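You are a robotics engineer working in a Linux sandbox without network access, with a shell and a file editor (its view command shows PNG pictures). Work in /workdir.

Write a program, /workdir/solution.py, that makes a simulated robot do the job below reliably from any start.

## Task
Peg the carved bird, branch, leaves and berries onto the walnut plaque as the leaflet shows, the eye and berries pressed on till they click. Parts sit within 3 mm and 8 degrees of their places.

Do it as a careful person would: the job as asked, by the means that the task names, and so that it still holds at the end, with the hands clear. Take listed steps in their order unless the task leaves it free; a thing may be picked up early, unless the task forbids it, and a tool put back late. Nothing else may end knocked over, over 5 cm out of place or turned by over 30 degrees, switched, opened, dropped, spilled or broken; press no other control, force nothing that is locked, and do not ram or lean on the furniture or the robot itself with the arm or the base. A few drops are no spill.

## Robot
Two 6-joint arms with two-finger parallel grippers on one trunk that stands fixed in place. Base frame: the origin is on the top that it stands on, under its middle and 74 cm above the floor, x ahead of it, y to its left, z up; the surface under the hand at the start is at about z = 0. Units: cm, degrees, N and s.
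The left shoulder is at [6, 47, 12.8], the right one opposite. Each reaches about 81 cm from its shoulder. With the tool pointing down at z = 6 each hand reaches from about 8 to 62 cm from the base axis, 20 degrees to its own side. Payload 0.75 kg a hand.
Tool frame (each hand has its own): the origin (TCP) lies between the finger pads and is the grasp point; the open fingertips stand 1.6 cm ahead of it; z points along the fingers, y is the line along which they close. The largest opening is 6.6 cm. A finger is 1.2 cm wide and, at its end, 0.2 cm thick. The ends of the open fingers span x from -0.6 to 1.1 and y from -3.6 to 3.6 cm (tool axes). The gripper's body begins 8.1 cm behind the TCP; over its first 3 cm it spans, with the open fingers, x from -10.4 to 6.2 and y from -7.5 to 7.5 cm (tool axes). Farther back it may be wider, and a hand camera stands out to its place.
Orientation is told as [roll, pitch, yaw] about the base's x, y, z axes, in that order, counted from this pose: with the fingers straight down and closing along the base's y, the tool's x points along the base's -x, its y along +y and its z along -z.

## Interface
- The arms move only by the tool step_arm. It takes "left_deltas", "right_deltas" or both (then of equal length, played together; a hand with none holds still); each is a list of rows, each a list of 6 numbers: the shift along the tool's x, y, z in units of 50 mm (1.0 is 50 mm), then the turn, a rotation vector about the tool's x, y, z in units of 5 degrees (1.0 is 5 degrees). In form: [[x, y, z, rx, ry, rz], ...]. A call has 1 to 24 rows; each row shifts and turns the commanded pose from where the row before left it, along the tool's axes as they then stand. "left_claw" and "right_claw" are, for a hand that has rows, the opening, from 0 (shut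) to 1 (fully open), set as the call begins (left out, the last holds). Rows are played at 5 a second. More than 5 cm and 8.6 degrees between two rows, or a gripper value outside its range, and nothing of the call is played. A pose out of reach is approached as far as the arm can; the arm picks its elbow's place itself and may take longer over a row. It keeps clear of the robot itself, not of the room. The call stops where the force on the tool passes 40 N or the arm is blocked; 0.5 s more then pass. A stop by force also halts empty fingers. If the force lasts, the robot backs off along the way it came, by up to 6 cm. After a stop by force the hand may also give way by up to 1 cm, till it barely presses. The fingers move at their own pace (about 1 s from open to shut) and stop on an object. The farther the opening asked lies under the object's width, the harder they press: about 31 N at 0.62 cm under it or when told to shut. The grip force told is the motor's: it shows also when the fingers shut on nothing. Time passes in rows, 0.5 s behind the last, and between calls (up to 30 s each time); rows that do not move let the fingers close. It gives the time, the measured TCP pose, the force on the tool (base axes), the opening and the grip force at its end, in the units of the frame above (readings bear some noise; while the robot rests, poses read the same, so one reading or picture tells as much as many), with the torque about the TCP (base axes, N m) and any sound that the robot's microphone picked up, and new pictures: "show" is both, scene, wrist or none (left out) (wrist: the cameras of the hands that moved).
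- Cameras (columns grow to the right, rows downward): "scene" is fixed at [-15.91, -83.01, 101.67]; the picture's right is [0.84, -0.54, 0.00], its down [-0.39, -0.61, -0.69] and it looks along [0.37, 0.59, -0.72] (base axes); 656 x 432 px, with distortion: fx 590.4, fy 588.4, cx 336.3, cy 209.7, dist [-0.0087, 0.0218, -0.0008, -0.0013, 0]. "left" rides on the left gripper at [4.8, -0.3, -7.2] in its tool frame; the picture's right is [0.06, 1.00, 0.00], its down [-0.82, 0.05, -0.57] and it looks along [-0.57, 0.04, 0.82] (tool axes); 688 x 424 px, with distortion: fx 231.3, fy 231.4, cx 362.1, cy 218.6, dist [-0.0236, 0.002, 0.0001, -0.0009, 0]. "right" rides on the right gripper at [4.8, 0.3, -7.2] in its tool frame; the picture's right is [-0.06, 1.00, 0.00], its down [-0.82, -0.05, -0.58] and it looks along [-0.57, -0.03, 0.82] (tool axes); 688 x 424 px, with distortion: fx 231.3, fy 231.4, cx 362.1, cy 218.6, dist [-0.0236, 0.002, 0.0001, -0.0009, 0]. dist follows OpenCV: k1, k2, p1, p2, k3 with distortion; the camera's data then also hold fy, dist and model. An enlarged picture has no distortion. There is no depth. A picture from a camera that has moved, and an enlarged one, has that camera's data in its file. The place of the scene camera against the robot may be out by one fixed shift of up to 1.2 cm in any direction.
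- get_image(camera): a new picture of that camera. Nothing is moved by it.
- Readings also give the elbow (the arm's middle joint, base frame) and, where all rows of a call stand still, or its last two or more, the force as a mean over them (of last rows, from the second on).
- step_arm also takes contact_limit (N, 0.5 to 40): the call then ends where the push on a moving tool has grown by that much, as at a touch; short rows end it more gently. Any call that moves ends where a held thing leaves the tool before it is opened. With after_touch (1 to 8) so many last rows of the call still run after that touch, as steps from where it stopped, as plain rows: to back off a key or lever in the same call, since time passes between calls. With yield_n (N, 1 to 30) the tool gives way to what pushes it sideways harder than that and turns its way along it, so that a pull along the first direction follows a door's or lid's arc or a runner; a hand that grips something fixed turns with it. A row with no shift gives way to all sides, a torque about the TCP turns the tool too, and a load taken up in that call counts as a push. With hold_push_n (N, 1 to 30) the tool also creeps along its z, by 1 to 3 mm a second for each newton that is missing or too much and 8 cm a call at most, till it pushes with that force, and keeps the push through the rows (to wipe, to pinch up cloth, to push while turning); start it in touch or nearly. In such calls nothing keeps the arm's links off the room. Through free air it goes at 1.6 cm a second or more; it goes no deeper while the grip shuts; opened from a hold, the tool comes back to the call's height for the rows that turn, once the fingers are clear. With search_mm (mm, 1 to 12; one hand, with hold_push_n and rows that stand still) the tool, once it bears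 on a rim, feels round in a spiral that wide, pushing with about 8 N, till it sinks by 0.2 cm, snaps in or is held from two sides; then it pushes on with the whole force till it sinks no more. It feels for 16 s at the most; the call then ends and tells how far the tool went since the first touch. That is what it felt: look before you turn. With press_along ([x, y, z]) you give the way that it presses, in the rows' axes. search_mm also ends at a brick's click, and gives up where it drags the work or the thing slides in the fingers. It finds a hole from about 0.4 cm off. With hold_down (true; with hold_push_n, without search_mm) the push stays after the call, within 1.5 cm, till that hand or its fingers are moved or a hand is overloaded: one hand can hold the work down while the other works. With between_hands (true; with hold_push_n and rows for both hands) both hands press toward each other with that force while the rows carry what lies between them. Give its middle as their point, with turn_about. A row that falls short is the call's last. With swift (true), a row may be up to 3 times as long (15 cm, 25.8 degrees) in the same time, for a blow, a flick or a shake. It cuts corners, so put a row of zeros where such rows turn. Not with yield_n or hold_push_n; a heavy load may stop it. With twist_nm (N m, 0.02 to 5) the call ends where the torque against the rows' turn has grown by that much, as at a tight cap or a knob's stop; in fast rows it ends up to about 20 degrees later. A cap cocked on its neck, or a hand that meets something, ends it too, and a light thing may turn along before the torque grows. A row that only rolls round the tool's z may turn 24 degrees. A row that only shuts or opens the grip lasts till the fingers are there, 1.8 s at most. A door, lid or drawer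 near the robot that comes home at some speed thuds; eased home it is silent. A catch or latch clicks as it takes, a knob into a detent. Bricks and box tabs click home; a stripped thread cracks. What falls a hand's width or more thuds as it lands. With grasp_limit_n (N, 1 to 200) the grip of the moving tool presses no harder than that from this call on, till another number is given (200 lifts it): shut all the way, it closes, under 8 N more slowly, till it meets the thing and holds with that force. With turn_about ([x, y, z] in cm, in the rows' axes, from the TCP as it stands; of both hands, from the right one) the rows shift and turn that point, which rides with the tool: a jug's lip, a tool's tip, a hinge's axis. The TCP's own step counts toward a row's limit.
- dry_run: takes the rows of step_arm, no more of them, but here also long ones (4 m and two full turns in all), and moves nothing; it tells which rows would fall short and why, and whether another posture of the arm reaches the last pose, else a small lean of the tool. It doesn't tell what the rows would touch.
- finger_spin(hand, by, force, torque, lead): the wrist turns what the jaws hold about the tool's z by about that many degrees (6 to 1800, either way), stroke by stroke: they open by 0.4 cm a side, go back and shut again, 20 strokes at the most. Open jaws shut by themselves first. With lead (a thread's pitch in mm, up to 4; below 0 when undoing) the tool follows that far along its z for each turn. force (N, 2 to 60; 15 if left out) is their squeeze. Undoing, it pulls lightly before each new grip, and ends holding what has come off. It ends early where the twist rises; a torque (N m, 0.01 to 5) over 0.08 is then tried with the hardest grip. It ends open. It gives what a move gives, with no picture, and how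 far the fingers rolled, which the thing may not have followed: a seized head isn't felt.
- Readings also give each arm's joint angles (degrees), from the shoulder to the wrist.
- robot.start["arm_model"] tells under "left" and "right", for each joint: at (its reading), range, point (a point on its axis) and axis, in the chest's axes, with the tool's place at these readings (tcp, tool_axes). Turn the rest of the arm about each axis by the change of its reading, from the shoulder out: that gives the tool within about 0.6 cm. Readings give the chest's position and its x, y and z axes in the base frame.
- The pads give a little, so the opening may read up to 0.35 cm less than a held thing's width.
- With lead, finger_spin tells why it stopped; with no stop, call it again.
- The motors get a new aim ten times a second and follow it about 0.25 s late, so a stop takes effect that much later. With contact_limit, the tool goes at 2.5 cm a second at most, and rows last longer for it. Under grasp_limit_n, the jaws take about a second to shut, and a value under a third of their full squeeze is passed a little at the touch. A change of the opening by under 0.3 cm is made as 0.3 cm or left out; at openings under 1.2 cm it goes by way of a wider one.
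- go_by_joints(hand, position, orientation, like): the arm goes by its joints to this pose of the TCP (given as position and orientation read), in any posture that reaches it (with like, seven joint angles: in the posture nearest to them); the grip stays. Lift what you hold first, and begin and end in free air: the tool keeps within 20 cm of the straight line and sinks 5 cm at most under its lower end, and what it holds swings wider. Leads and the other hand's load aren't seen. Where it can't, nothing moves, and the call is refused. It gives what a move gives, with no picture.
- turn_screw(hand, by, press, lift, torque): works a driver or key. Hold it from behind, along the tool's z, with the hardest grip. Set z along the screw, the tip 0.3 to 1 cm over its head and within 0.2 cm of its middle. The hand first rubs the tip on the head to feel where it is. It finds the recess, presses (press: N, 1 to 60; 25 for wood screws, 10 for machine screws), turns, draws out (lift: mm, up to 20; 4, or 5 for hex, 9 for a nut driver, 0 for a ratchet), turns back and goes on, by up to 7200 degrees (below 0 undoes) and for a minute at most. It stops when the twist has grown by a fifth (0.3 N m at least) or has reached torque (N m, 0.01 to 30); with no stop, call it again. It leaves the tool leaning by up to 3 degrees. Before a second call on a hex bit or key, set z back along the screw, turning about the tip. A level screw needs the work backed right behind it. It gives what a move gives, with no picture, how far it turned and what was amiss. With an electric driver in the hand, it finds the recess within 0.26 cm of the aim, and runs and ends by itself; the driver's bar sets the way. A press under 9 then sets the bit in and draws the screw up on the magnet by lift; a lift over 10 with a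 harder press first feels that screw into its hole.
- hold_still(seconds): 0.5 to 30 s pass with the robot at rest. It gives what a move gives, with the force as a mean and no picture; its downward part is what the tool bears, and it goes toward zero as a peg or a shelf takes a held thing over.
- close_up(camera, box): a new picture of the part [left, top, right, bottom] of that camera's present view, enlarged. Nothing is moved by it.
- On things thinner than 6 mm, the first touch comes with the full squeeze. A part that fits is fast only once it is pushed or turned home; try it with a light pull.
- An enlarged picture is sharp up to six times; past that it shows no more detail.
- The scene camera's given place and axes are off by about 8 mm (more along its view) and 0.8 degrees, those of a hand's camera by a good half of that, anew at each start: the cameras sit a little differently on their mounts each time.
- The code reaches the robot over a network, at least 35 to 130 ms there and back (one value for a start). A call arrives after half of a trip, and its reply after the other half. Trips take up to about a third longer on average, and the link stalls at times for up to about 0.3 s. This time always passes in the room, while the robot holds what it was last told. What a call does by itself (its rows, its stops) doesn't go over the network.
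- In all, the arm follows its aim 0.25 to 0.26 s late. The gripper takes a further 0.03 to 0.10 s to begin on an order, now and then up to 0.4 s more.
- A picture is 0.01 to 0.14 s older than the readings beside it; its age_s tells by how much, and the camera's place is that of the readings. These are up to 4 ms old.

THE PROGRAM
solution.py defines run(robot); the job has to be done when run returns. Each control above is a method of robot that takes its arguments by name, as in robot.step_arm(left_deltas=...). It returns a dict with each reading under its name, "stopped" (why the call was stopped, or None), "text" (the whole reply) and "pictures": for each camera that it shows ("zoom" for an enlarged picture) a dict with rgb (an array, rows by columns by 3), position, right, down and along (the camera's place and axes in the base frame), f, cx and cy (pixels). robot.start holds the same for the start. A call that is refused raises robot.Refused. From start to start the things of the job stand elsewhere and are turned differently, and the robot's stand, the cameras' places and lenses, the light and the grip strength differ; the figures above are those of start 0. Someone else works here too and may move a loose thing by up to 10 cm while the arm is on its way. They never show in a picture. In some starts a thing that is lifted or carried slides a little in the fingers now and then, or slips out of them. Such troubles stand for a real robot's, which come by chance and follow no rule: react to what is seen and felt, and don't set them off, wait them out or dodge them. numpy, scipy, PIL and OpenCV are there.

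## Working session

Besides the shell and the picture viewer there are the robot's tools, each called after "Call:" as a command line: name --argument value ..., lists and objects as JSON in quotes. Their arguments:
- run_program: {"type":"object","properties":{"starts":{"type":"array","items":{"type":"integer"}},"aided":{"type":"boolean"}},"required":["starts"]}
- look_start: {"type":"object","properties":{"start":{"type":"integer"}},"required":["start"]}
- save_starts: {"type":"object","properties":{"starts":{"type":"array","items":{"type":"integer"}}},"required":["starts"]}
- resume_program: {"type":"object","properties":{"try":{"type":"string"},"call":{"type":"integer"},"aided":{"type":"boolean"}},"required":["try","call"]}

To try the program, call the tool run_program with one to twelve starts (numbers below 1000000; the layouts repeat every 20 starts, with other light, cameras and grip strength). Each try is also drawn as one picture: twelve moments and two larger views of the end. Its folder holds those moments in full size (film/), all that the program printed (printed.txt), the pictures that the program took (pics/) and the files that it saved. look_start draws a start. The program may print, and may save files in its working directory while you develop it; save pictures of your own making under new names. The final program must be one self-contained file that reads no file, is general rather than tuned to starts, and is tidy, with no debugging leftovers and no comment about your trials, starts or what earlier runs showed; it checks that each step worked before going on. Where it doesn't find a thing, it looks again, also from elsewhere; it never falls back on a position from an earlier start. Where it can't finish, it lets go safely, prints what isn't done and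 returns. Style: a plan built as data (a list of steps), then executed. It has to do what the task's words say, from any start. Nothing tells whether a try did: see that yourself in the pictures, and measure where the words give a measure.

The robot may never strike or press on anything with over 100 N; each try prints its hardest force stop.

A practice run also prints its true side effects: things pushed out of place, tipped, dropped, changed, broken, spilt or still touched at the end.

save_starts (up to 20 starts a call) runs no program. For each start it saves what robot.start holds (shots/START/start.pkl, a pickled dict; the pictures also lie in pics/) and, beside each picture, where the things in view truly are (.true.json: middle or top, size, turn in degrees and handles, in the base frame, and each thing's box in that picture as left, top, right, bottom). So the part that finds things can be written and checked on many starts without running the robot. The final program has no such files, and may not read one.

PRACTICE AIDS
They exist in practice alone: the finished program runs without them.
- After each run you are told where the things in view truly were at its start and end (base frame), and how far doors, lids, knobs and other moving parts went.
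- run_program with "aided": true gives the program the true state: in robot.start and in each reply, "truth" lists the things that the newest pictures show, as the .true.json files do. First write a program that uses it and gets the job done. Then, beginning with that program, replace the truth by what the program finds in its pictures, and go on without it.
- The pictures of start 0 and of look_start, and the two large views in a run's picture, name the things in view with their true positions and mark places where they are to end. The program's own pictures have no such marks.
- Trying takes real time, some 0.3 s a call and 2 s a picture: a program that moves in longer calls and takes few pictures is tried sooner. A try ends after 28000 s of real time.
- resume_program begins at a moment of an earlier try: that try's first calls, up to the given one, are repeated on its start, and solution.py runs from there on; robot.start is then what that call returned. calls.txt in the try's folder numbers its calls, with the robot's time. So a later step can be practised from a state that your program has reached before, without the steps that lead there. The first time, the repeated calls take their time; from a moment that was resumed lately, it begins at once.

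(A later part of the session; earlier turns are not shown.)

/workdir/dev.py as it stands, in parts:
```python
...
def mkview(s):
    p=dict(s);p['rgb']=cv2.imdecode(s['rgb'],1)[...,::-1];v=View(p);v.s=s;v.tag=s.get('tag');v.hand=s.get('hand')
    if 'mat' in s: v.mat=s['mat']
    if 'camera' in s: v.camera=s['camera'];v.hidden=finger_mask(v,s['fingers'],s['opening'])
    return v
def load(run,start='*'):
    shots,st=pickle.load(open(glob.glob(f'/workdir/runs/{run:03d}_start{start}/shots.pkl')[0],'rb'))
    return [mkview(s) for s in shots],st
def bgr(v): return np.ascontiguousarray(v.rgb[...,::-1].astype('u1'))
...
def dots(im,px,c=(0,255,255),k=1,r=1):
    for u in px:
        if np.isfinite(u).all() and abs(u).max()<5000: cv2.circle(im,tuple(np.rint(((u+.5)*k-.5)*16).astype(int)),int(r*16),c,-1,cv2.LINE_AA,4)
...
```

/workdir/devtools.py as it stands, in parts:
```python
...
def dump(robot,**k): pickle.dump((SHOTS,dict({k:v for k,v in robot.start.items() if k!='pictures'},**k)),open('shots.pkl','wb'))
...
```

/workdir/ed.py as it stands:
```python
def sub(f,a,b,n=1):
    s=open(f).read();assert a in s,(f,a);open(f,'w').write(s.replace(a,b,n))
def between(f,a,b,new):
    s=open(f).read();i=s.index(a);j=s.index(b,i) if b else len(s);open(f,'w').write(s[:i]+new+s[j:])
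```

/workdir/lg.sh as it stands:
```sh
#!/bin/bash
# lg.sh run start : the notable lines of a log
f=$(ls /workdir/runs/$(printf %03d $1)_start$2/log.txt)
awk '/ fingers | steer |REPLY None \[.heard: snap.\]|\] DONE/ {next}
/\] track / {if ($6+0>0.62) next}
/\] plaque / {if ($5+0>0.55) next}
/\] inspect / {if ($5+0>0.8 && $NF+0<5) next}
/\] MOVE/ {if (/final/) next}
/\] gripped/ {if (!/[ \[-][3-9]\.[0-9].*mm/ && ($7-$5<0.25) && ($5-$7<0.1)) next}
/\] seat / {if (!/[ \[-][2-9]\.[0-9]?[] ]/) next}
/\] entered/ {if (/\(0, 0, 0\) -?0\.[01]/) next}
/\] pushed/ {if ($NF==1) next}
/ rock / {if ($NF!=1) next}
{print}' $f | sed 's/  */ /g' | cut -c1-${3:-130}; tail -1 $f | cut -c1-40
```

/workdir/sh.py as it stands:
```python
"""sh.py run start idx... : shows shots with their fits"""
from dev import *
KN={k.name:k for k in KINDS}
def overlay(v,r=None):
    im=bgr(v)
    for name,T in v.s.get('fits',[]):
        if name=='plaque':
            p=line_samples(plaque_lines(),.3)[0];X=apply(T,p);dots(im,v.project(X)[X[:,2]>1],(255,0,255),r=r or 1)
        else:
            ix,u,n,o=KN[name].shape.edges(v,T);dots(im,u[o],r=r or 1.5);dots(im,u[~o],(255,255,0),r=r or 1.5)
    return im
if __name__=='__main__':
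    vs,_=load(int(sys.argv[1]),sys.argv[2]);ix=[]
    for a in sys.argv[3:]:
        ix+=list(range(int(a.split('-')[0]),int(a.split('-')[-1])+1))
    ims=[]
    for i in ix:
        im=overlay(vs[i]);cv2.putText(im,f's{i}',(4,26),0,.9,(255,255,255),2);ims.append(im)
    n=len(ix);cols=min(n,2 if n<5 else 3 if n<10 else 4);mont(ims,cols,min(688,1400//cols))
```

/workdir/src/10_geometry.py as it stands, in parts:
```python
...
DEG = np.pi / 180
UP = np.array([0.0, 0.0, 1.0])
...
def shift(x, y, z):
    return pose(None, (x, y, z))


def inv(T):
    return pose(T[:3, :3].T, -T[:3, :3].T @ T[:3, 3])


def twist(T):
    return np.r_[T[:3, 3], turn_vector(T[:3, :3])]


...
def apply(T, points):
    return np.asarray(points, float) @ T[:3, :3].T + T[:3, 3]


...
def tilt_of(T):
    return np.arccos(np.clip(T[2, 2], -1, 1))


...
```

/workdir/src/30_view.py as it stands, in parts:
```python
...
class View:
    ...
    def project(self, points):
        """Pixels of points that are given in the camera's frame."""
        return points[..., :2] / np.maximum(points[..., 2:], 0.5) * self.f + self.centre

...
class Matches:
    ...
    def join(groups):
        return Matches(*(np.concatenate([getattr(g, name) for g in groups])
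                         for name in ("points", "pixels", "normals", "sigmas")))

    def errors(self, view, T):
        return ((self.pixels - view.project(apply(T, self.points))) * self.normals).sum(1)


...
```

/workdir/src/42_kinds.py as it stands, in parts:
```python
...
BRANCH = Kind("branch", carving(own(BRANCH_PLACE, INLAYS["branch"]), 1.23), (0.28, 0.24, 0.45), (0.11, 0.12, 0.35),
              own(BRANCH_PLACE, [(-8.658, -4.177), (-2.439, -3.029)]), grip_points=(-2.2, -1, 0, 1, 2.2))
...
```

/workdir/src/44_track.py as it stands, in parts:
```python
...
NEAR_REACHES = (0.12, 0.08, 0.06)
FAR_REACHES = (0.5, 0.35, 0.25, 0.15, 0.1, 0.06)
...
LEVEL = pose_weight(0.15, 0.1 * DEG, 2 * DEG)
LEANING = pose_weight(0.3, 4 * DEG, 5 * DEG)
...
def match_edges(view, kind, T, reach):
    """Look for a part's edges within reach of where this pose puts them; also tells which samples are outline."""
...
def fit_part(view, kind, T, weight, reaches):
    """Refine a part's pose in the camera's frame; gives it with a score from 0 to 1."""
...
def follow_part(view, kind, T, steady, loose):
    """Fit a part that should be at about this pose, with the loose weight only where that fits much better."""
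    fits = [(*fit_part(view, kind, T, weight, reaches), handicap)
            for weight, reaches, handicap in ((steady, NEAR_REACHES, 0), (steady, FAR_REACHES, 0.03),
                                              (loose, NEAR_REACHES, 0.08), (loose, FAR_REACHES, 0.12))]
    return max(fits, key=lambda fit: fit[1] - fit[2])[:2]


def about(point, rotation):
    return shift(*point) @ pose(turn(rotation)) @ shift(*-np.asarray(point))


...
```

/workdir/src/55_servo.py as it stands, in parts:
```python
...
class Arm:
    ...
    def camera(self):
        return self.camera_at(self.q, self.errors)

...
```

```bash
cd /workdir; echo == 3; ./lg.sh 28 3 150 | head -24; echo == 14; ./lg.sh 28 14 170 | tail -32; echo == 17; ./lg.sh 28 17 150 | head -50
```

```text
== 3
[57 s25 95s] survey 0 [-24. 18.] 152 leaf 39,-21 0.89; wing 48,26 0.88; berry 43,-16 0.85; leaf 26,-18 0.85; branch 47,-2 0.85; leaf 17,-27 0.83; berr
[61 s27 113s] track branch 0.42 [-0. -1.1 -3.3]mm [-0. 0.1 0.6]deg
[61 s27 113s] SETBACK the part is no longer where it was seen
[64 s28 119s] inspect 0.77 branch at [47.5 -1.6 2. ] yaw -103 tilt 6
[67 s29 131s] inspect 0.81 branch at [47.5 -1.5 2.2] yaw -103 tilt 9
[72 s31 141s] track branch 0.41 [ 0.4 -0. -0. ]mm [-0. 0. 0.]deg
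[72 s31 141s] SETBACK the part is no longer where it was seen
[75 s32 146s] inspect 0.77 branch at [47.5 -1.6 2. ] yaw -103 tilt 6
[78 s33 158s] inspect 0.81 branch at [47.5 -1.5 2.3] yaw -103 tilt 10
[83 s35 169s] track branch 0.43 [ 0.2 -1.3 -0.9]mm [-6.8 -1. -0.3]deg
[83 s35 169s] SETBACK the part is no longer where it was seen
[86 s36 174s] inspect 0.77 branch at [47.5 -1.6 2. ] yaw -103 tilt 6
[89 s37 186s] inspect 0.8 branch at [47.5 -1.5 2.3] yaw -103 tilt 10
[94 s39 197s] track branch 0.42 [ 0.2 -1.5 0.2]mm [-7.7 -0. -0. ]deg
[94 s39 197s] SETBACK the part is no longer where it was seen
[97 s40 202s] inspect 0.76 branch at [47.5 -1.6 2. ] yaw -103 tilt 6
[100 s41 214s] inspect 0.8 branch at [47.5 -1.5 2.3] yaw -103 tilt 10
[105 s43 224s] track branch 0.39 [ 0.4 -1.6 0.2]mm [-7.5 0.1 0.1]deg
[105 s43 224s] SETBACK the part is no longer where it was seen
[108 s44 230s] inspect 0.78 branch at [47.4 -1.8 2.1] yaw -103 tilt 6
[110 s45 232s] inspect 0.8 branch at [47.5 -1.6 2.2] yaw -103 tilt 8
[114 s47 240s] track branch 0.43 [-0.5 0.2 -1.6]mm [ 0.6 -0.5 -0.1]deg
[114 s47 240s] SETBACK the part is no longer where it was seen
[117 s48 246s] inspect 0.77 branch at [47.5 -1.6 2. ] yaw -103 tilt 6
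== 14
[62 s27 111s] inspect 0.8 branch at [47.5 4.4 2.2] yaw 108 tilt 10
[67 s29 122s] track branch 0.61 [ 0.8 -0.2 -0.7]mm [ 0.1 -1.7 0.4]deg
[103 s36 158s] seat branch [-0.1 0.8 1.2 3.1 -0.1 0.1]
[104 s36 161s] REPLY None ['the left upper arm leant on something, up to 21 N'] 
[106 s37 167s] REPLY None ['the left upper arm leant on something, up to 19 N'] 
[156 s47 222s] gripped 4.93 of 5.03 [ 0.1 -1. 2.4]mm [-0.1 0.7 -0.2]deg
[262 s70 320s] pushed [-3.2 1.8 26.5] 0
[317 s73 372s] pushed [ 11.1 -15.9 31.5] 0
[319 s73 374s] rock [0.25 0. ] [ 2.2 -0.6 0.5] [-12.6 17.1 16.9] 1
[319 s73 374s] pressed -0.05 [-12.6 17.1 16.9] 180.0
[326 s76 385s] MOVE leaf 1 1.26 right leaf at [ 46.4 -14.5 2. ] yaw 0 tilt 0 [-0. -3.6 19. ]mm [127.3 127.3 0. ]deg 6.11
[343 s77 406s] gripped 4.81 of 4.91 [-0.8 1. 2.8]mm [0.1 0.4 0.4]deg
[352 s79 421s] set down 0.1 [1.2 0.8 7.8]
[441 s95 520s] entered leaf 2 (0, 0, 0) 1.08 [ 0.1 0. -10.8] [-14.3 -29.3 -5.2]
[447 s97 524s] entered leaf 2 (0, 0, 0) 1.22 [ 0. 0.2 -12.2] [-14.5 -30.6 -3.3]
[476 s99 547s] entered leaf 2 (0.11, 0, 2) -0.07 [-0.5 -0.5 0.7] [10.2 19.5 14.5]
[526 s111 595s] inspect 1.2 leaf at [ 16.4 -13.2 0.8] yaw 82 tilt 180
[526 s111 595s] MOVE leaf 4 2.64 right leaf at [ 27. -21.4 2.3] yaw 120 tilt 100 [ 0. 5.6 -10.1]mm [ 31.3 -31.3 86. ]deg 6.11
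[537 s112 612s] gripped 4.8 of 4.91 [1.4 0.1 0.5]mm [-0.2 -0.2 -0.1]deg
[546 s114 624s] set down 0.05 [-3. -0.4 9.6]
[552 s115 631s] inspect 0.83 leaf at [ 26.9 -20.9 2.3] yaw 121 tilt 89
[552 s115 631s] MOVE leaf 4 5.52 right leaf at [ 26.3 -21.8 2. ] yaw -150 tilt 0 [-1. 14.2 15.9]mm [104.8 -97.7 43.4]deg 6.1
[567 s116 648s] gripped 4.81 of 4.9 [ 1.7 -0.2 1.9]mm [ 0.1 -0.5 -0.2]deg
[569 s117 649s] track leaf 0.36 [ 0. -0.2 0.4]mm [-0.1 0.9 0.9]deg
[569 s117 649s] slid? 0.78 [-0.3 -0.3 -1.7]mm [10.1 4.6 -1.6]deg
[577 s118 664s] set down -0.22 [-5. -1.9 6. ]
[626 s128 711s] inspect 0.88 leaf at [ 18.1 -32.4 1.4] yaw -64 tilt 28
[701 s143 786s] entered berry 1 (0, 0, 0) 0.3 [-2.1 -2. -3. ] [ 4.7 9.3 18.2]
[709 s143 792s] pushed [ 4.6 7.4 29.4] 0
[720 s143 801s] REPLY stopped in row 1 (right hand): the force on the tool passed its limit at 40 N (the readings are from after the stop); the commanded pose is now the 
[720 s143 801s] SETBACK the arm was stopped
[720 s143 801s] SETBACK the arm was stop
== 17
[57 s25 94s] survey 0 [-23. 20.] 151 leaf 32,-18 0.90; wing 44,26 0.89; berry 42,-17 0.86; leaf 38,-21 0.85; berry 42,-28 0.82; body 26,23 0.80; leaf 
[65 s28 123s] track branch 0.52 [ 0.9 -0.4 -1.2]mm [0. 0.1 0.1]deg
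[79 s28 136s] gripped 1.74 of 1.71 [ 2.8 -1.1 5.2]mm [-0.2 -0.5 -0. ]deg
[81 s29 138s] track branch 0.54 [ 0.1 0.1 -0.4]mm [ 0.3 -0. 0.8]deg
[81 s29 138s] slid? 0.7 [ 0.3 0.1 -0.4]mm [-0.1 -0.4 0.8]deg
[169 s45 226s] inspect 0.85 body at [25.6 22.5 2.1] yaw 18 tilt 6
[181 s46 238s] gripped 4.94 of 5.03 [-0.4 -0.6 2.2]mm [-0.1 -0.3 -0.4]deg
[183 s47 240s] track body 0.48 [-0.1 -0. -0.3]mm [ 0. -0. 0.3]deg
[183 s47 240s] slid? 0.53 [-0.2 0.1 -0.4]mm [1.3 0.4 0.5]deg
[267 s63 321s] MOVE eye 3.25 right eye at [ 47.3 -11.3 1.7] yaw -90 tilt 0 [ 3.6 0. 21.6]mm [ 0. 180. 0.]deg 2.2
[282 s64 343s] gripped 0.91 of 1.0 [0.1 1. 3.8]mm [-0.4 -0.3 0.4]deg
[297 s66 364s] set down -0.12 [ 7.3 7.5 11.1]
[303 s67 370s] MOVE eye 2.03 right eye at [ 47.3 -11.3 1.7] yaw -90 tilt 0 [ 3.6 0. 21.6]mm [ 0. 180. 0.]deg 2.2
[319 s68 389s] gripped 0.91 of 1.0 [-0.5 -1. 4.3]mm [-0.2 0.9 0.7]deg
[333 s70 402s] set down -0.14 [-5. -2.6 6.9]
[339 s71 409s] MOVE eye 2.03 right eye at [ 47.3 -11.3 1.7] yaw -90 tilt 0 [ 3.6 0. 21.6]mm [ 0. 180. 0.]deg 2.2
[366 s74 450s] set down -0.21 [8.9 8. 9.3]
[372 s75 457s] MOVE eye 2.03 right eye at [ 47.3 -11.3 1.7] yaw -90 tilt 0 [ 3.6 0. 21.6]mm [ 0. 180. 0.]deg 2.2
[403 s78 501s] set down -0.18 [6.8 6.2 8. ]
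[409 s79 507s] MOVE eye 2.03 right eye at [ 47.3 -11.3 1.7] yaw -90 tilt 0 [ 3.6 0. 21.6]mm [ 0. 180. 0.]deg 2.2
[440 s82 552s] set down -0.22 [12.5 11.3 9.7]
[446 s83 558s] MOVE eye 2.03 right eye at [ 47.3 -11.3 1.7] yaw -90 tilt 0 [ 3.6 0. 21.6]mm [ 0. 180. 0.]deg 2.2
[475 s86 600s] set down -0.18 [11.2 9.3 9.2]
[481 s87 607s] MOVE eye 2.03 right eye at [ 47.3 -11.3 1.7] yaw -90 tilt 0 [ 3.6 0. 21.6]mm [ 0. 180. 0.]deg 2.2
[515 s90 654s] set down -0.36 [12.6 11.8 9. ]
[521 s91 661s] MOVE eye 2.03 right eye at [ 47.3 -11.3 1.7] yaw -90 tilt 0 [ 3.6 0. 21.6]mm [ 0. 180. 0.]deg 2.2
[550 s94 704s] set down -0.28 [9.9 8.2 8.6]
[556 s95 710s] MOVE eye 2.03 right eye at [ 47.3 -11.3 1.7] yaw -90 tilt 0 [ 3.6 0. 21.6]mm [ 0. 180. 0.]deg 2.2
[584 s98 753s] set down -0.16 [ 7.2 5.6 10.7]
[590 s99 760s] MOVE eye 2.03 right eye at [ 47.3 -11.3 1.7] yaw -90 tilt 0 [ 3.6 0. 21.6]mm [ 0. 180. 0.]deg 2.2
[614 s102 786s] set down -0.18 [-3.1 -3. 5.7]
[620 s103 792s] MOVE eye 2.03 right eye at [ 47.3 -11.3 1.7] yaw -90 tilt 0 [ 3.6 0. 21.6]mm [ 0. 180. 0.]deg 2.2
[640 s104 819s] gripped 0.91 of 1.0 [-0.2 1.2 3.4]mm [0.7 0.6 0.3]deg
[649 s106 834s] set down -0.11 [2.3 0.4 4.7]
[655 s107 841s] MOVE eye 2.03 right eye at [ 47.3 -11.3 1.7] yaw -90 tilt 0 [ 3.6 0. 21.6]mm [ 0. 180. 0.]deg 2.2
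[670 s108 858s] gripped 0.91 of 1.0 [-0.6 -1.1 3.8]mm [-0.7 0.8 -0.1]deg
[684 s110 871s] set down -0.18 [10.3 9.5 9.8]
[690 s111 878s] MOVE eye 2.03 right eye at [ 47.3 -11.3 1.7] yaw -90 tilt 0 [ 3.6 0. 21.6]mm [ 0. 180. 0.]deg 2.2
[716 s114 918s] set down -0.2 [10.6 9.6 9.7]
[722 s115 925s] MOVE eye 2.03 right eye at [ 47.3 -11.3 1.7] yaw -90 tilt 0 [ 3.6 0. 21.6]mm [ 0. 180. 0.]deg 2.2
[750 s118 967s] set down -0.17 [-4.6 -5. 7.3]
[756 s119 974s] MOVE eye 2.03 right eye at [ 47.3 -11.3 1.7] yaw -90 tilt 0 [ 3.6 0. 21.6]mm [ 0. 180. 0.]deg 2.2
[781 s122 1014s] set down -0.18 [-2.3 -2.7 5. ]
[787 s123 1020s] MOVE eye 2.03 right eye at [ 47.3 -11.3 1.7] yaw -90 tilt 0 [ 3.6 0. 21.6]mm [ 0. 180. 0.]deg 2.2
[817 s126 1065s] set down -0.22 [13.8 13.1 9.6]
[817 s126 1065s] set down -0.22 [13.8 13
```

```bash
cd /workdir && python3 sh.py 28 3 26 27 28 29 && cat src/44_track.py
```

```text
EDGE_GAIN = np.array([1.5, 1.2, 0.5], np.float32)
# How far an edge is sought in each round of a fit.
NEAR_REACHES = (0.12, 0.08, 0.06)
FAR_REACHES = (0.5, 0.35, 0.25, 0.15, 0.1, 0.06)
# Weights for fitting a part: one that lies or sits level, one that may lean, and one that stands on its side.
LEVEL = pose_weight(0.15, 0.1 * DEG, 2 * DEG)
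LEANING = pose_weight(0.3, 4 * DEG, 5 * DEG)
ON_SIDE = pose_weight((0.3, 0.02, 0.3), 3 * DEG, 2 * DEG)


def likeness(tones, tone, spread):
    return np.exp(-0.5 * (((tones - tone) / spread) ** 2).sum(-1)).astype(np.float32)


def edge_field(layers, floor):
    """Each pixel's edge as a vector at twice its angle, of a length near one where the edge is clear."""
    gx, gy = (np.atleast_3d(cv2.Sobel(layers, -1, *order, scale=1 / 8)) for order in ((1, 0), (0, 1)))
    xx, yy, xy = (gx * gx).sum(2), (gy * gy).sum(2), (gx * gy).sum(2)
    return np.dstack([xx - yy, 2 * xy]) / (xx + yy + floor ** 2)[..., None]


@lru_cache(maxsize=None)
def templates(kind, roll, scale):
    """For each yaw of a part that lies with this roll: its rotation, and its face and edges as seen from above."""
    half, fine, result = int((kind.shape.size.max() / 2 + 0.9) * scale), 4, []
    for yaw in range(0, 360, 360 if kind.round and roll != 90 else 30 if kind.round else 6 if half > 4 * scale else 10):
        rotation = turn([0, 0, yaw * DEG]) @ turn([roll * DEG, 0, 0])
        corners = (kind.shape.corners - kind.shape.middle) @ rotation.T
        face = kind.shape.draw((fine * (2 * half + 1),) * 2, (corners[:, :2] * scale + half + 0.5) * fine - 0.5)
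        face = cv2.resize(face.astype(np.float32), None, fx=1 / fine, fy=1 / fine, interpolation=cv2.INTER_AREA)
        edges, face = edge_field(face, 0.3), cv2.erode(face, np.ones((2, 2)))
        result.append((rotation, face / face.sum(), edges / np.linalg.norm(edges, axis=2).sum()))
    return result


class Overhead:
    """A view redrawn as seen from straight above, on the level z."""

    def __init__(self, view, low, high, z, scale, allowed, on_rim=None):
        self.view, self.scale = view, scale
        self.grid = lift(np.stack(np.meshgrid(*(np.arange(a, b, 1 / scale) for a, b in zip(low, high))), -1), z)
        X = apply(inv(view.camera), self.grid)
        pixels = view.project(X)
        self.seen = view.shows(pixels) & (X[..., 2] > 1) & allowed(self.grid)
        blur = max(0.7, 0.4 * view.f / (view.camera[2, 3] - z) / scale)
        self.tones = sample(cv2.GaussianBlur(view.tones, (0, 0), blur), pixels) - view.mat.astype(np.float32)
        self.edges = edge_field(self.tones * EDGE_GAIN, 0.02) * self.seen[..., None]
        if on_rim:
            self.edges[on_rim(self.grid)] = 0

    def spot(self, kind, roll, count):
        """The best places for a part with this roll: score, middle and rotation of each."""
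        like = np.sqrt(likeness(self.tones, kind.tone, kind.spread)) * self.seen
        options = templates(kind, roll, self.scale)
        half = len(options[0][1]) // 2
        left, top, width, height = cv2.boundingRect((cv2.blur(like, (3, 3)) > 0.4).astype(np.uint8))
        if not width:
            return []
        like, edges = (cv2.copyMakeBorder(layer, *[half] * 4, cv2.BORDER_CONSTANT)[
            top:top + height + 2 * half, left:left + width + 2 * half] for layer in (like, self.edges))
        scores = np.array([cv2.matchTemplate(like, face, cv2.TM_CCORR) * cv2.matchTemplate(edges, outline, cv2.TM_CCORR)
                           for _, face, outline in options])
        best, found = scores.max(0), []
        for _ in range(count):
            row, column = np.unravel_index(best.argmax(), best.shape)
            rotation = options[scores[:, row, column].argmax()][0]
            found.append((best[row, column], self.grid[top + row, left + column], rotation))
            cv2.circle(best, (int(column), int(row)), int(0.45 * kind.shape.size.max() * self.scale), -1, -1)
        return found


def match_edges(view, kind, T, reach):
    """Look for a part's edges within reach of where this pose puts them; also tells which samples are outline."""
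    index, pixels, normals, outline = kind.shape.edges(view, T)
    reach = max(2.0, reach * view.f / np.linalg.norm(T[:3, 3]))
    step = max(0.5, reach / 12)
    offsets = np.arange(-reach - 5 * step, reach + 5.1 * step, step)
    line = pixels[:, None] + normals[:, None] * offsets[:, None]
    tones = sum(sample(view.tones, line + k * (1 + step) * normals[:, None, ::-1] * [1, -1]) for k in (-1, 0, 1)) / 3
    change = 10 * np.linalg.norm(gaussian_filter1d(tones, 2, axis=1, order=1) * EDGE_GAIN, axis=2)
    like = likeness(gaussian_filter1d(tones, 1, axis=1) - view.mat, kind.tone, np.multiply(kind.spread, (1.3, 1.3, 3)))
    inner, outer = np.roll(like, 4, 1), np.roll(like, -4, 1)
    fitting = (0.15 + inner) * np.where(outline[:, None], 1.2 - np.minimum(outer / (inner + 0.05), 1), 0.2 + outer)
    score = np.minimum(change, 0.5 + 0.3 * change) * fitting * np.exp(-0.5 * (offsets / reach) ** 2)
    place, _ = peak(change, score * (abs(offsets) < reach + step))
    strength = change[np.arange(len(place)), np.rint(place).astype(int)]
    found = pixels + normals * (offsets[0] + step * place)[:, None]
    exact = outline & (kind.shape.points[index, 2] < kind.shape.carved_above)
    sigmas = np.where(exact, 1.0, 2.0) * np.clip(0.3 / (strength + 1e-6), 0.7, 2)
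    good = (strength > 0.1) & view.shows(found)
    return Matches(kind.shape.points[index], found, normals, np.where(good, sigmas, np.inf)), outline


def axes(pixels):
    """The two main directions of a cloud of pixels."""
    return np.linalg.eigh(np.cov(pixels.T))[1].T if len(pixels) > 2 else np.eye(2)


def fit_part(view, kind, T, weight, reaches):
    """Refine a part's pose in the camera's frame; gives it with a score from 0 to 1."""
    prior = T
    for reach in reaches:
        matches, _ = match_edges(view, kind, T, reach)
        T, _ = solve_pose(view, T, matches, prior, weight, max(1, 0.4 * reach * view.f / np.linalg.norm(T[:3, 3])))
    matches, outline = match_edges(view, kind, T, 0.06)
    slack = np.where(matches.points[:, 2] < kind.shape.carved_above, 0.015, 0.04)
    tolerance = np.maximum(0.8, slack * view.f / np.linalg.norm(T[:3, 3]))
    fits = np.isfinite(matches.sigmas) / (1 + (matches.errors(view, T) / tolerance) ** 4)
    sides = [outline & (matches.normals @ way > 0.7) for way in np.r_[axes(matches.pixels), -axes(matches.pixels)]]
    weakest = min([fits[side].mean() for side in sides if side.sum() > 4], default=0)
    inside = cv2.erode(kind.shape.mask(view, T), np.ones((5, 5))) > view.hidden
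    like = likeness(view.tones[inside][::7] - view.mat, kind.tone, np.multiply(kind.spread, (1.3, 1.3, 3))) > 0.1
    return T, fits[outline].sum() / max(outline.sum(), 25) * min(1, 0.6 + 0.7 * weakest) * min(1, like.sum() / (0.7 * len(like) + 1))


def hole_contrast(view, kind, T):
    """How much darker the part's holes look than the face around them, or None where they face away."""
    if unit(inv(T)[:3, 3] - kind.shape.middle)[2] > -0.3:
        return None
    circle = np.c_[np.cos(np.arange(8) * np.pi / 4), np.sin(np.arange(8) * np.pi / 4)]
    rim = min(0.62, 0.42 * kind.shape.size[1])
    inside, around = (sample(view.tones[..., 2], view.project(apply(T, lift(
        np.array(kind.holes)[:, None] + radius * circle, 0)))) for radius in (0.3 * rim, rim))
    return np.median(around) - np.median(inside)


def follow_part(view, kind, T, steady, loose):
    """Fit a part that should be at about this pose, with the loose weight only where that fits much better."""
    fits = [(*fit_part(view, kind, T, weight, reaches), handicap)
            for weight, reaches, handicap in ((steady, NEAR_REACHES, 0), (steady, FAR_REACHES, 0.03),
                                              (loose, NEAR_REACHES, 0.08), (loose, FAR_REACHES, 0.12))]
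    return max(fits, key=lambda fit: fit[1] - fit[2])[:2]


def about(point, rotation):
    return shift(*point) @ pose(turn(rotation)) @ shift(*-np.asarray(point))


def levelled(kind, T):
    """The same pose made exactly level, if it is nearly so."""
    up = np.sign(T[2, 2]) * T[:3, 2]
    return about(apply(T, kind.shape.middle), np.cross(up, UP)) @ T if up[2] > np.cos(5.5 * DEG) else T


def on_side(kind, T):
    return not kind.round and abs(T[2, 2]) < 0.35


def leanings(view, kind, T):
    """The ways in which a part that looks like this from above might lean."""
    middle = apply(T, kind.shape.middle)
    if on_side(kind, T):
        return [about(middle, lean * DEG * T[:3, 2]) @ T for lean in (-13, 13)]
    return [shift(*view.toward(middle, middle[2] + 1.5 * lean) - middle)
            @ about(middle, lean * np.array([np.cos(way), np.sin(way), 0])) @ T
            for way, lean in product(np.radians(np.arange(0, 360, 60)), np.radians([16, 32]))]


def read_part(view, kind, expected, span, bench):
    """Try each way in which a part can lie near the expected pose; gives the best score and pose."""
    def fitted(guess, handicap=0.0):
        weight = ON_SIDE if on_side(kind, guess) else pose_weight(0.3, 4 * DEG, 10 * DEG)
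        T, score = fit_part(view, kind, inv(view.camera) @ guess, weight, FAR_REACHES)
        hole = hole_contrast(view, kind, T)
        if VERBOSE: print('   ',round(score,2),hole and round(hole,2),np.round(apply(view.camera@T,kind.shape.middle),2),round(tilt_of(view.camera@T)/DEG),round(np.arctan2(*(view.camera@T)[1::-1,0])/DEG))  #DEV
        return score - handicap + (0 if hole is None else np.clip(hole - 0.25, -0.2, 0.2)), view.camera @ T

    near = apply(expected, kind.shape.middle)
    low, high = (near[:2] + sign * (span + kind.shape.size.max() / 2 + 0.5) for sign in (-1, 1))
    overhead = Overhead(view, low, high, bench.floor(near) + 0.7 * kind.shape.size[2], 12 if kind.round else 6,
                        bench.open_ground(True), bench.on_rim)
    guesses = []
    for roll in kind.rolls:
        for score, middle, rotation in overhead.spot(kind, roll, 1):
            middle = view.toward(middle, bench.floor(middle) + np.ptp(kind.shape.corners @ rotation[2]) / 2)
            yaws = [0, 180] if not kind.round else [0, 60, 120, 180, 240, 300] if roll == 90 else [0]
            guesses += [(score, pose(turn([0, 0, yaw * DEG]) @ rotation, middle) @ shift(*-kind.shape.middle))
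                        for yaw in yaws]
    guesses = [guess for score, guess in guesses if score > 0.6 * max(score for score, _ in guesses)]
    results = [fitted(guess) for guess in guesses] + [fitted(expected, 0.05)]
    if not kind.round and 0.1 < max(score for score, _ in results) < 0.9:
        results += [fitted(leaning, 0.03) for guess in guesses for leaning in leanings(view, kind, guess)]
    score, T = max(results, key=lambda result: result[0])
    return score, levelled(kind, T)


def fit_assembly(view, T, placed):
    """Refine the plaque's pose in the camera's frame by its inlay and its parts; also gives the share found."""
    samples, prior, hidden = line_samples(plaque_lines(placed)), T, view.hidden
    for reach in (0.4, 0.3, 0.2, 0.12, 0.1):
        masks = {name: grown(part.kind.shape.mask(view, T @ part.pose), 2) for name, part in placed.items()}
        lines, count = match_lines(view, T, samples, reach, np.max([hidden, *masks.values()], 0))
        groups = [lines]
        for name, part in placed.items():
            if masks[name].any():
                view.hidden = np.max([hidden] + [mask for other, mask in masks.items() if other != name], 0)
                matches, outline = match_edges(view, part.kind, T @ part.pose, reach)
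                groups.append(Matches(apply(part.pose, matches.points)[outline], matches.pixels[outline],
                                      matches.normals[outline], 2 * matches.sigmas[outline]))
                count += outline.sum()
        view.hidden = hidden
        matches = Matches.join(groups)
        T, _ = solve_pose(view, T, matches, prior, pose_weight(0.2, 0.3 * DEG, 0.6 * DEG),
                          max(1, 0.4 * reach * view.f / np.linalg.norm(T[:3, 3])))
    view.dev = matches  #DEV
    return T, ((abs(matches.errors(view, T)) < 1.2) & np.isfinite(matches.sigmas)).sum() / max(count, 40)
```

View /workdir/pics/m.png

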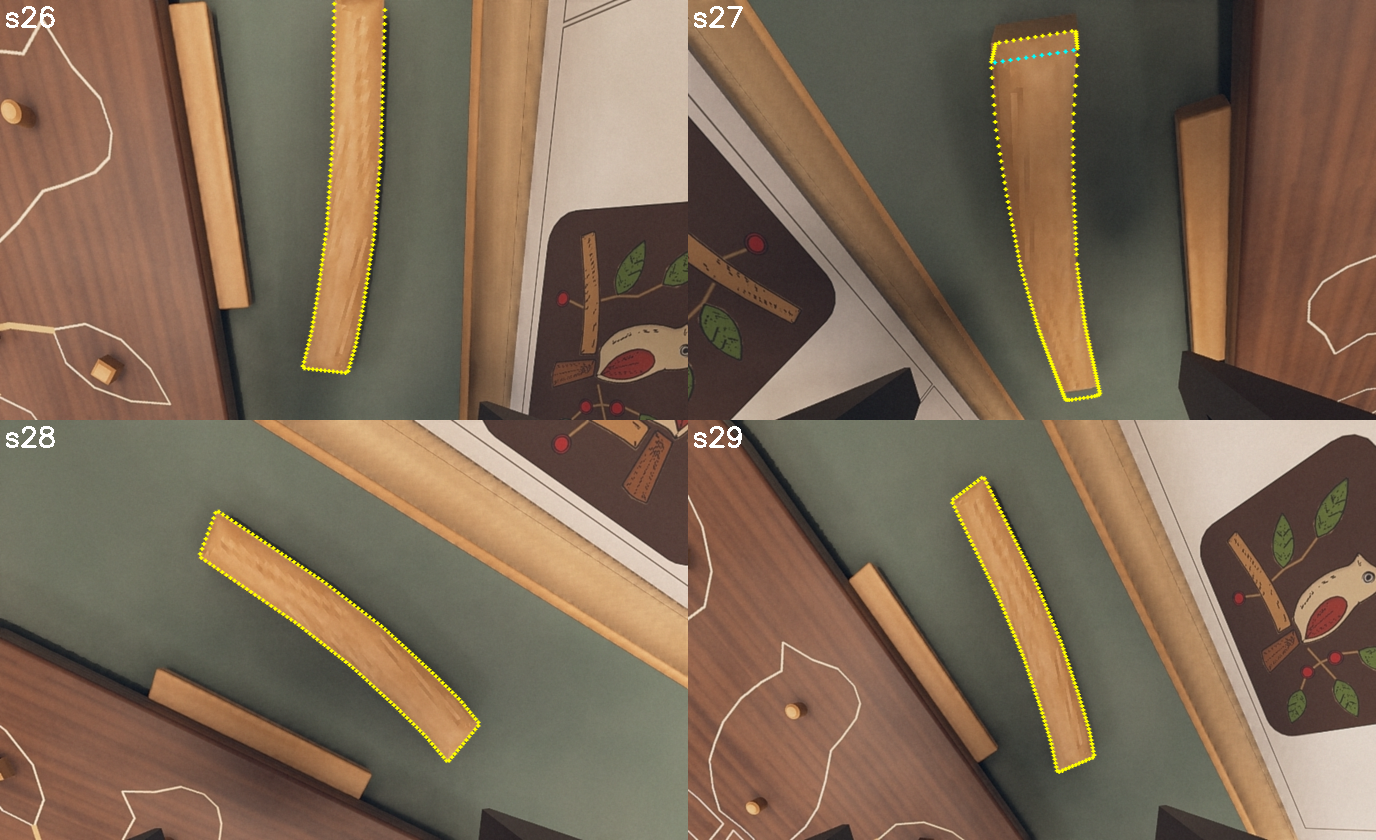

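```bash
cd /workdir && cat > br1.py <<'EOF'
from dev import *
V=[]
for run,sts in ((26,(0,12,16,7)),(28,(9,2,3,5,14,17))):
    for st in sts:
        shots,_=pickle.load(open(f'runs/{run:03d}_start{st}/shots.pkl','rb'))
        n=0
        for i,s in enumerate(shots):
            if s['fits'] and s['fits'][-1][0]=='branch' and n<9: n+=1;V.append(dict(s,id=(run,st,i)))
pickle.dump(V,open('br.pkl','wb'));print(len(V))
print(np.round(BRANCH.shape.rings[0,:,:2],2).tolist())
v=mkview([s for s in V if s['id']==(28,3,27)][0]);T=v.s['fits'][-1][1]
print(v.rgb.shape,v.f,np.linalg.norm(T[:3,3]),v.mat)
k=v.rgb.shape[1]/688
for y in range(8,70,6): print(y,v.tones[int(y*k),int(345*k)]-v.mat)
EOF
python3 br1.py; sed -n 1,60p src/30_view.py
```

```text
81
[[-6.1, -1.47], [-2.26, -0.98], [0.09, -0.83], [2.22, -0.85], [3.73, -0.91], [5.07, -1.08], [4.99, 0.66], [3.88, 0.8], [2.4, 0.84], [0.18, 0.82], [-2.28, 0.61], [-6.32, -0.02]]
(420, 688, 3) 427.4 14.406236340777133 [-0.015  0.115  4.489]
8 [ 0.028 -0.035 -0.132]
14 [ 0.015 -0.018 -0.158]
20 [ 0.204  0.119 -0.212]
26 [ 0.265  0.129 -0.185]
32 [ 0.265  0.182 -0.185]
38 [0.324 0.256 0.265]
44 [0.341 0.286 0.356]
50 [0.316 0.272 0.409]
56 [0.319 0.268 0.417]
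62 [0.324 0.269 0.439]
68 [0.32  0.252 0.453]


# -------------------------------------------------------------------------------------- pictures

# A tone is (log red/green, log green/blue, log green): shade changes only the last of the three.
MAT_TONE = np.array([-0.08, 0.11, 4.9])


class View:
    """An undistorted picture with the camera's pose as the robot reads it."""

    def __init__(self, picture):
        self.rgb = picture["rgb"].astype(np.float32)
        red, green, blue = np.moveaxis(np.log(self.rgb + 8), -1, 0)
        self.tones = np.dstack([red - green, green - blue, green])
        self.mat = MAT_TONE
        self.f = picture["f"]
        self.centre = np.array([picture["cx"], picture["cy"]])
        axes = np.array([picture["right"], picture["down"], picture["along"]]).T
        self.read = pose(Rotation.from_matrix(axes).as_matrix(), picture["position"])
        self.camera = self.read
        self.hidden = np.zeros(self.rgb.shape[:2], np.uint8)

    def project(self, points):
        """Pixels of points that are given in the camera's frame."""
        return points[..., :2] / np.maximum(points[..., 2:], 0.5) * self.f + self.centre

    def ground(self, pixels, z):
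        """Where the rays through these pixels meet the level z."""
        rays = lift((np.asarray(pixels) - self.centre) / self.f, 1.0) @ self.camera[:3, :3].T
        return self.camera[:3, 3] + rays * (z - self.camera[2, 3]) / np.minimum(rays[..., 2:], -1e-3)

    def toward(self, point, z):
        """Where the ray through this point meets the level z."""
        eye = self.camera[:3, 3]
        return point + (eye - point) * (z - point[2]) / (eye[2] - point[2])

    def shows(self, pixels, mask=None, margin=3):
        height, width = self.hidden.shape
        inside = ((pixels > margin) & (pixels < [width - 1 - margin, height - 1 - margin])).all(-1)
        column, row = np.moveaxis(np.where(inside[..., None], pixels + 0.5, 0).astype(int), -1, 0)
        return inside & ((self.hidden if mask is None else mask)[row, column] == 0)


def sample(image, pixels):
    if not pixels.size:
        return np.zeros(pixels.shape[:-1] + image.shape[2:], np.float32)
    pixels = pixels.astype(np.float32)
    return cv2.remap(image, pixels[..., 0], pixels[..., 1], cv2.INTER_CUBIC, borderMode=cv2.BORDER_REPLICATE)


def grown(mask, pixels):
    return cv2.dilate(mask, np.ones((2 * pixels + 1,) * 2, np.uint8))


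def peak(profiles, score):
    """The best-scoring local maximum of each profile: its place in samples and its score."""
    inner = profiles[:, 1:-1]
    score = np.where((inner >= profiles[:, :-2]) & (inner >= profiles[:, 2:]), score[:, 1:-1], -1)
    rows, best = np.arange(len(profiles)), score.argmax(1) + 1
```

```bash
cd /workdir && cat > p5.py <<'EOF'
from ed import *
f='src/44_track.py'
between(f,'def follow_part','def about','''def follow_part(view, kind, T, steady, loose):
    """Fit a part that should be at about this pose; the loose weight and a start beside it must fit much better."""
    def fitted(start, weight, reaches, handicap):
        return *fit_part(view, kind, start, weight, reaches), handicap

    fits = [fitted(T, steady, NEAR_REACHES, 0), fitted(T, steady, FAR_REACHES, 0.03),
            fitted(T, loose, NEAR_REACHES, 0.08), fitted(T, loose, FAR_REACHES, 0.12)]
    if max(score for _, score, _ in fits) < 0.75:
        fits += [fitted(T @ shift(x, y, 0), steady, FAR_REACHES, 0.1) for x, y in ((0.6, 0), (-0.6, 0), (0, 0.5), (0, -0.5))]
    return max(fits, key=lambda fit: fit[1] - fit[2])[:2]


''')
EOF
python3 p5.py; cat > br2.py <<'EOF'
from dev import *
V=[mkview(s) for s in pickle.load(open('br.pkl','rb'))]
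k=BRANCH;R=[];out=[]
for v in V:
    T0=v.s['fits'][-1][1]
    if v.tag in('inspect','over'): 
        W=v.camera@T0;W=about(apply(W,k.shape.middle),np.cross(W[:3,2],UP))@W;T0=inv(v.camera)@W
    T,sc=follow_part(v,k,T0,LEVEL,LEVEL);v.T=T
    out.append(f"{v.s['id'][1]}/{v.s['id'][2]}{v.tag[0]}:{sc:.2f}")
    if sc<.55: continue
    m,o=match_edges(v,k,T,0.1);e=m.errors(v,T)*np.linalg.norm(apply(T,m.points),axis=1)/v.f
    g=np.isfinite(m.sigmas)&o;R.append(np.c_[m.points[g],e[g]])
print(' '.join(out));R=np.concatenate(R)
for lvl,sel in (('bottom',R[:,2]<.01),('top',abs(R[:,2]-1.23)<.01)):
    for side,s2 in (('y-',R[:,1]<np.interp(R[:,0],[-6.2,-2,2,5],[-.75,-.2,0,-.2])-.5),('y+',R[:,1]>np.interp(R[:,0],[-6.2,-2,2,5],[-.75,-.2,0,-.2])+.5)):
        print(lvl,side,' '.join(f"{np.median(R[q,3])*100:4.0f}" if (q:=sel&s2&(abs(R[:,0]-x)<.3)).sum()>8 else '   .' for x in np.arange(-5.7,4.8,.6)))
    for nm,s2 in (('x-',R[:,0]<-6.1),('x+',R[:,0]>4.985)):
        q=sel&s2;ys=np.unique(R[q,1].round(3));print(lvl,nm,' '.join(f"{np.median(R[q&(abs(R[:,1]-y)<.001),3])*100:.0f}" for y in ys),q.sum())
EOF
python3 br2.py; grep -n "class Matches" -A22 src/30_view.py
```

```text
0/26i:0.99 0/27o:0.86 0/28p:0.84 0/29p:0.87 0/31p:0.85 0/34v:0.91 0/163v:0.98 12/26i:0.69 12/27i:0.55 12/28o:0.55 12/29o:0.50 12/30p:0.83 12/31p:0.81 12/33p:0.89 12/36v:0.87 12/176v:0.99 16/26i:0.98 16/27o:0.97 16/28p:0.99 16/29p:1.00 16/31p:0.99 16/34v:0.98 16/168v:1.00 7/26i:0.96 7/27o:0.81 7/28p:0.83 7/29p:0.87 7/31p:0.94 7/33p:0.94 7/35p:0.87 7/38v:0.90 7/161v:0.99 9/26i:0.83 9/27i:0.99 9/28o:0.55 9/29i:0.55 9/30i:0.99 9/31o:0.55 9/32i:0.54 9/33i:0.99 9/34o:0.55 2/26i:0.49 2/27i:0.55 2/28o:0.56 2/29o:0.51 2/30p:0.97 2/31d:0.08 2/32i:0.95 2/33o:0.61 2/34p:0.94 3/26i:0.98 3/27o:0.80 3/28i:0.79 3/29i:0.55 3/30o:0.66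 3/31o:0.39 3/32i:0.81 3/33i:0.55 3/34o:0.68 5/26i:0.99 5/27o:0.90 5/28p:0.57 5/29p:0.85 5/31p:0.85 5/34v:0.80 5/179v:0.99 14/26i:0.76 14/27i:0.55 14/28o:0.49 14/29o:0.89 14/30p:0.85 14/31p:0.85 14/33p:0.84 14/36v:0.87 17/26i:0.88 17/27o:0.98 17/28o:0.53 17/29p:0.66 17/30p:0.88 17/32p:0.74 17/35v:0.92
bottom y-   -0   -0    0    0    0    0   -0    0    0    0   -0   -0    0    0    0    0    0   -0
bottom y+   -0   -0   -0    0    0    1    0    1    1    1    1    0    1    0   -0    0    0    0
bottom x- -2 3
bottom x+ -1 -0 -0 0 -0 -0 0 0 0 0 0 0 268
top y-    0    1    1    1    1    1    1    0    0    0    0    0   -0   -0   -0    0    0    0
top y+   -0    0    1    1    0    0    1    1    0    1    1    1    0    0    0    0   -0   -0
top x- -1 -1 -1 -1 -1 -0 0 0 0 -0 277
top x+ -0 -1 -0 -0 -0 0 1 1 1 0 -0 -1 535
72:class Matches:
73-    """Model points, and for each the line in the picture on which it was found."""
74-    points: np.ndarray
75-    pixels: np.ndarray
76-    normals: np.ndarray
77-    sigmas: np.ndarray
78-
79-    @staticmethod
80-    def join(groups):
81-        return Matches(*(np.concatenate([getattr(g, name) for g in groups])
82-                         for name in ("points", "pixels", "normals", "sigmas")))
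83-
84-    def errors(self, view, T):
85-        return ((self.pixels - view.project(apply(T, self.points))) * self.normals).sum(1)
86-
87-
88-def solve_pose(view, T, matches, prior, prior_weight, scale):
89-    """Robust least squares for a model's pose in the camera's frame; gives it with its information."""
90-    for _ in range(4):
91-        X = apply(T, matches.points)
92-        slope = np.c_[matches.normals, -(matches.normals * X[:, :2]).sum(1) / X[:, 2]] * view.f / X[:, 2:]
93-        slope = slope @ T[:3, :3]
94-        J = np.c_[slope, np.cross(matches.points, slope)]
```

```bash
cd /workdir && cat > br3.py <<'EOF'
from dev import *
V={s['id'][1:]:s for s in pickle.load(open('br.pkl','rb'))}
k=BRANCH;ims=[]
for id in ((9,28),(9,29),(2,27),(14,27),(3,29),(17,28)):
    v=mkview(V[id]);T0=v.s['fits'][-1][1]
    W=v.camera@T0;t0=tilt_of(W)/DEG;W=about(apply(W,k.shape.middle),np.cross(W[:3,2],UP))@W;T0=inv(v.camera)@W
    T,sc=follow_part(v,k,T0,LEVEL,LEVEL);T2,sc2=fit_part(v,k,T,LEANING,NEAR_REACHES)
    print(id,v.hand,round(t0),round(sc,2),round(sc2,2),np.round(twist(inv(T)@T2)/np.repeat([.1,DEG],3),1),np.round(apply(v.camera@T,k.shape.middle),1))
    m,o=match_edges(v,k,T,.06);e=m.errors(v,T);u=v.project(apply(T,m.points))
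    lo=np.maximum(u.min(0)-15,0).astype(int);hi=(u.max(0)+15).astype(int);K=2
    im=cv2.resize(bgr(v)[lo[1]:hi[1],lo[0]:hi[0]],None,fx=K,fy=K,interpolation=cv2.INTER_CUBIC)
    ok=np.isfinite(m.sigmas)&(abs(e)<.9)
    dots(im,u[ok&o]-lo,(0,255,0),K,1.2);dots(im,u[~ok&o]-lo,(255,0,255),K,1.2)
    if im.shape[1]>im.shape[0]: im=np.ascontiguousarray(np.rot90(im))
    ims.append(cv2.resize(im,(int(im.shape[1]*700/im.shape[0]),700),interpolation=cv2.INTER_AREA))
cv2.imwrite('pics/m.png',np.hstack(ims))
EOF
python3 br3.py
```

```text
(9, 28) left 2 0.55 0.55 [-0.   0.1  0.1  0.5  0.1  0. ] [47.4  0.9  2.2]
(9, 29) left 8 0.55 0.53 [-0.1 -0.5 -1.1 -2.5  0.8  0. ] [47.4  0.8  2.4]
(2, 27) left 10 0.55 0.54 [-0.1  0.1  0.6  0.6  0.1  0. ] [49.7 17.6  2.5]
(14, 27) left 10 0.55 0.55 [-0.1  0.   0.5  0.2 -0.6  0. ] [47.5  4.4  2.5]
(3, 29) right 9 0.55 0.55 [-0.1  0.1  0.4  0.4 -0.5  0. ] [47.4 -1.5  2.5]
(17, 28) left 0 0.53 0.55 [-0.1 -0.   0.1  0.   0.5  0. ] [50.   0.6  2.1]
```

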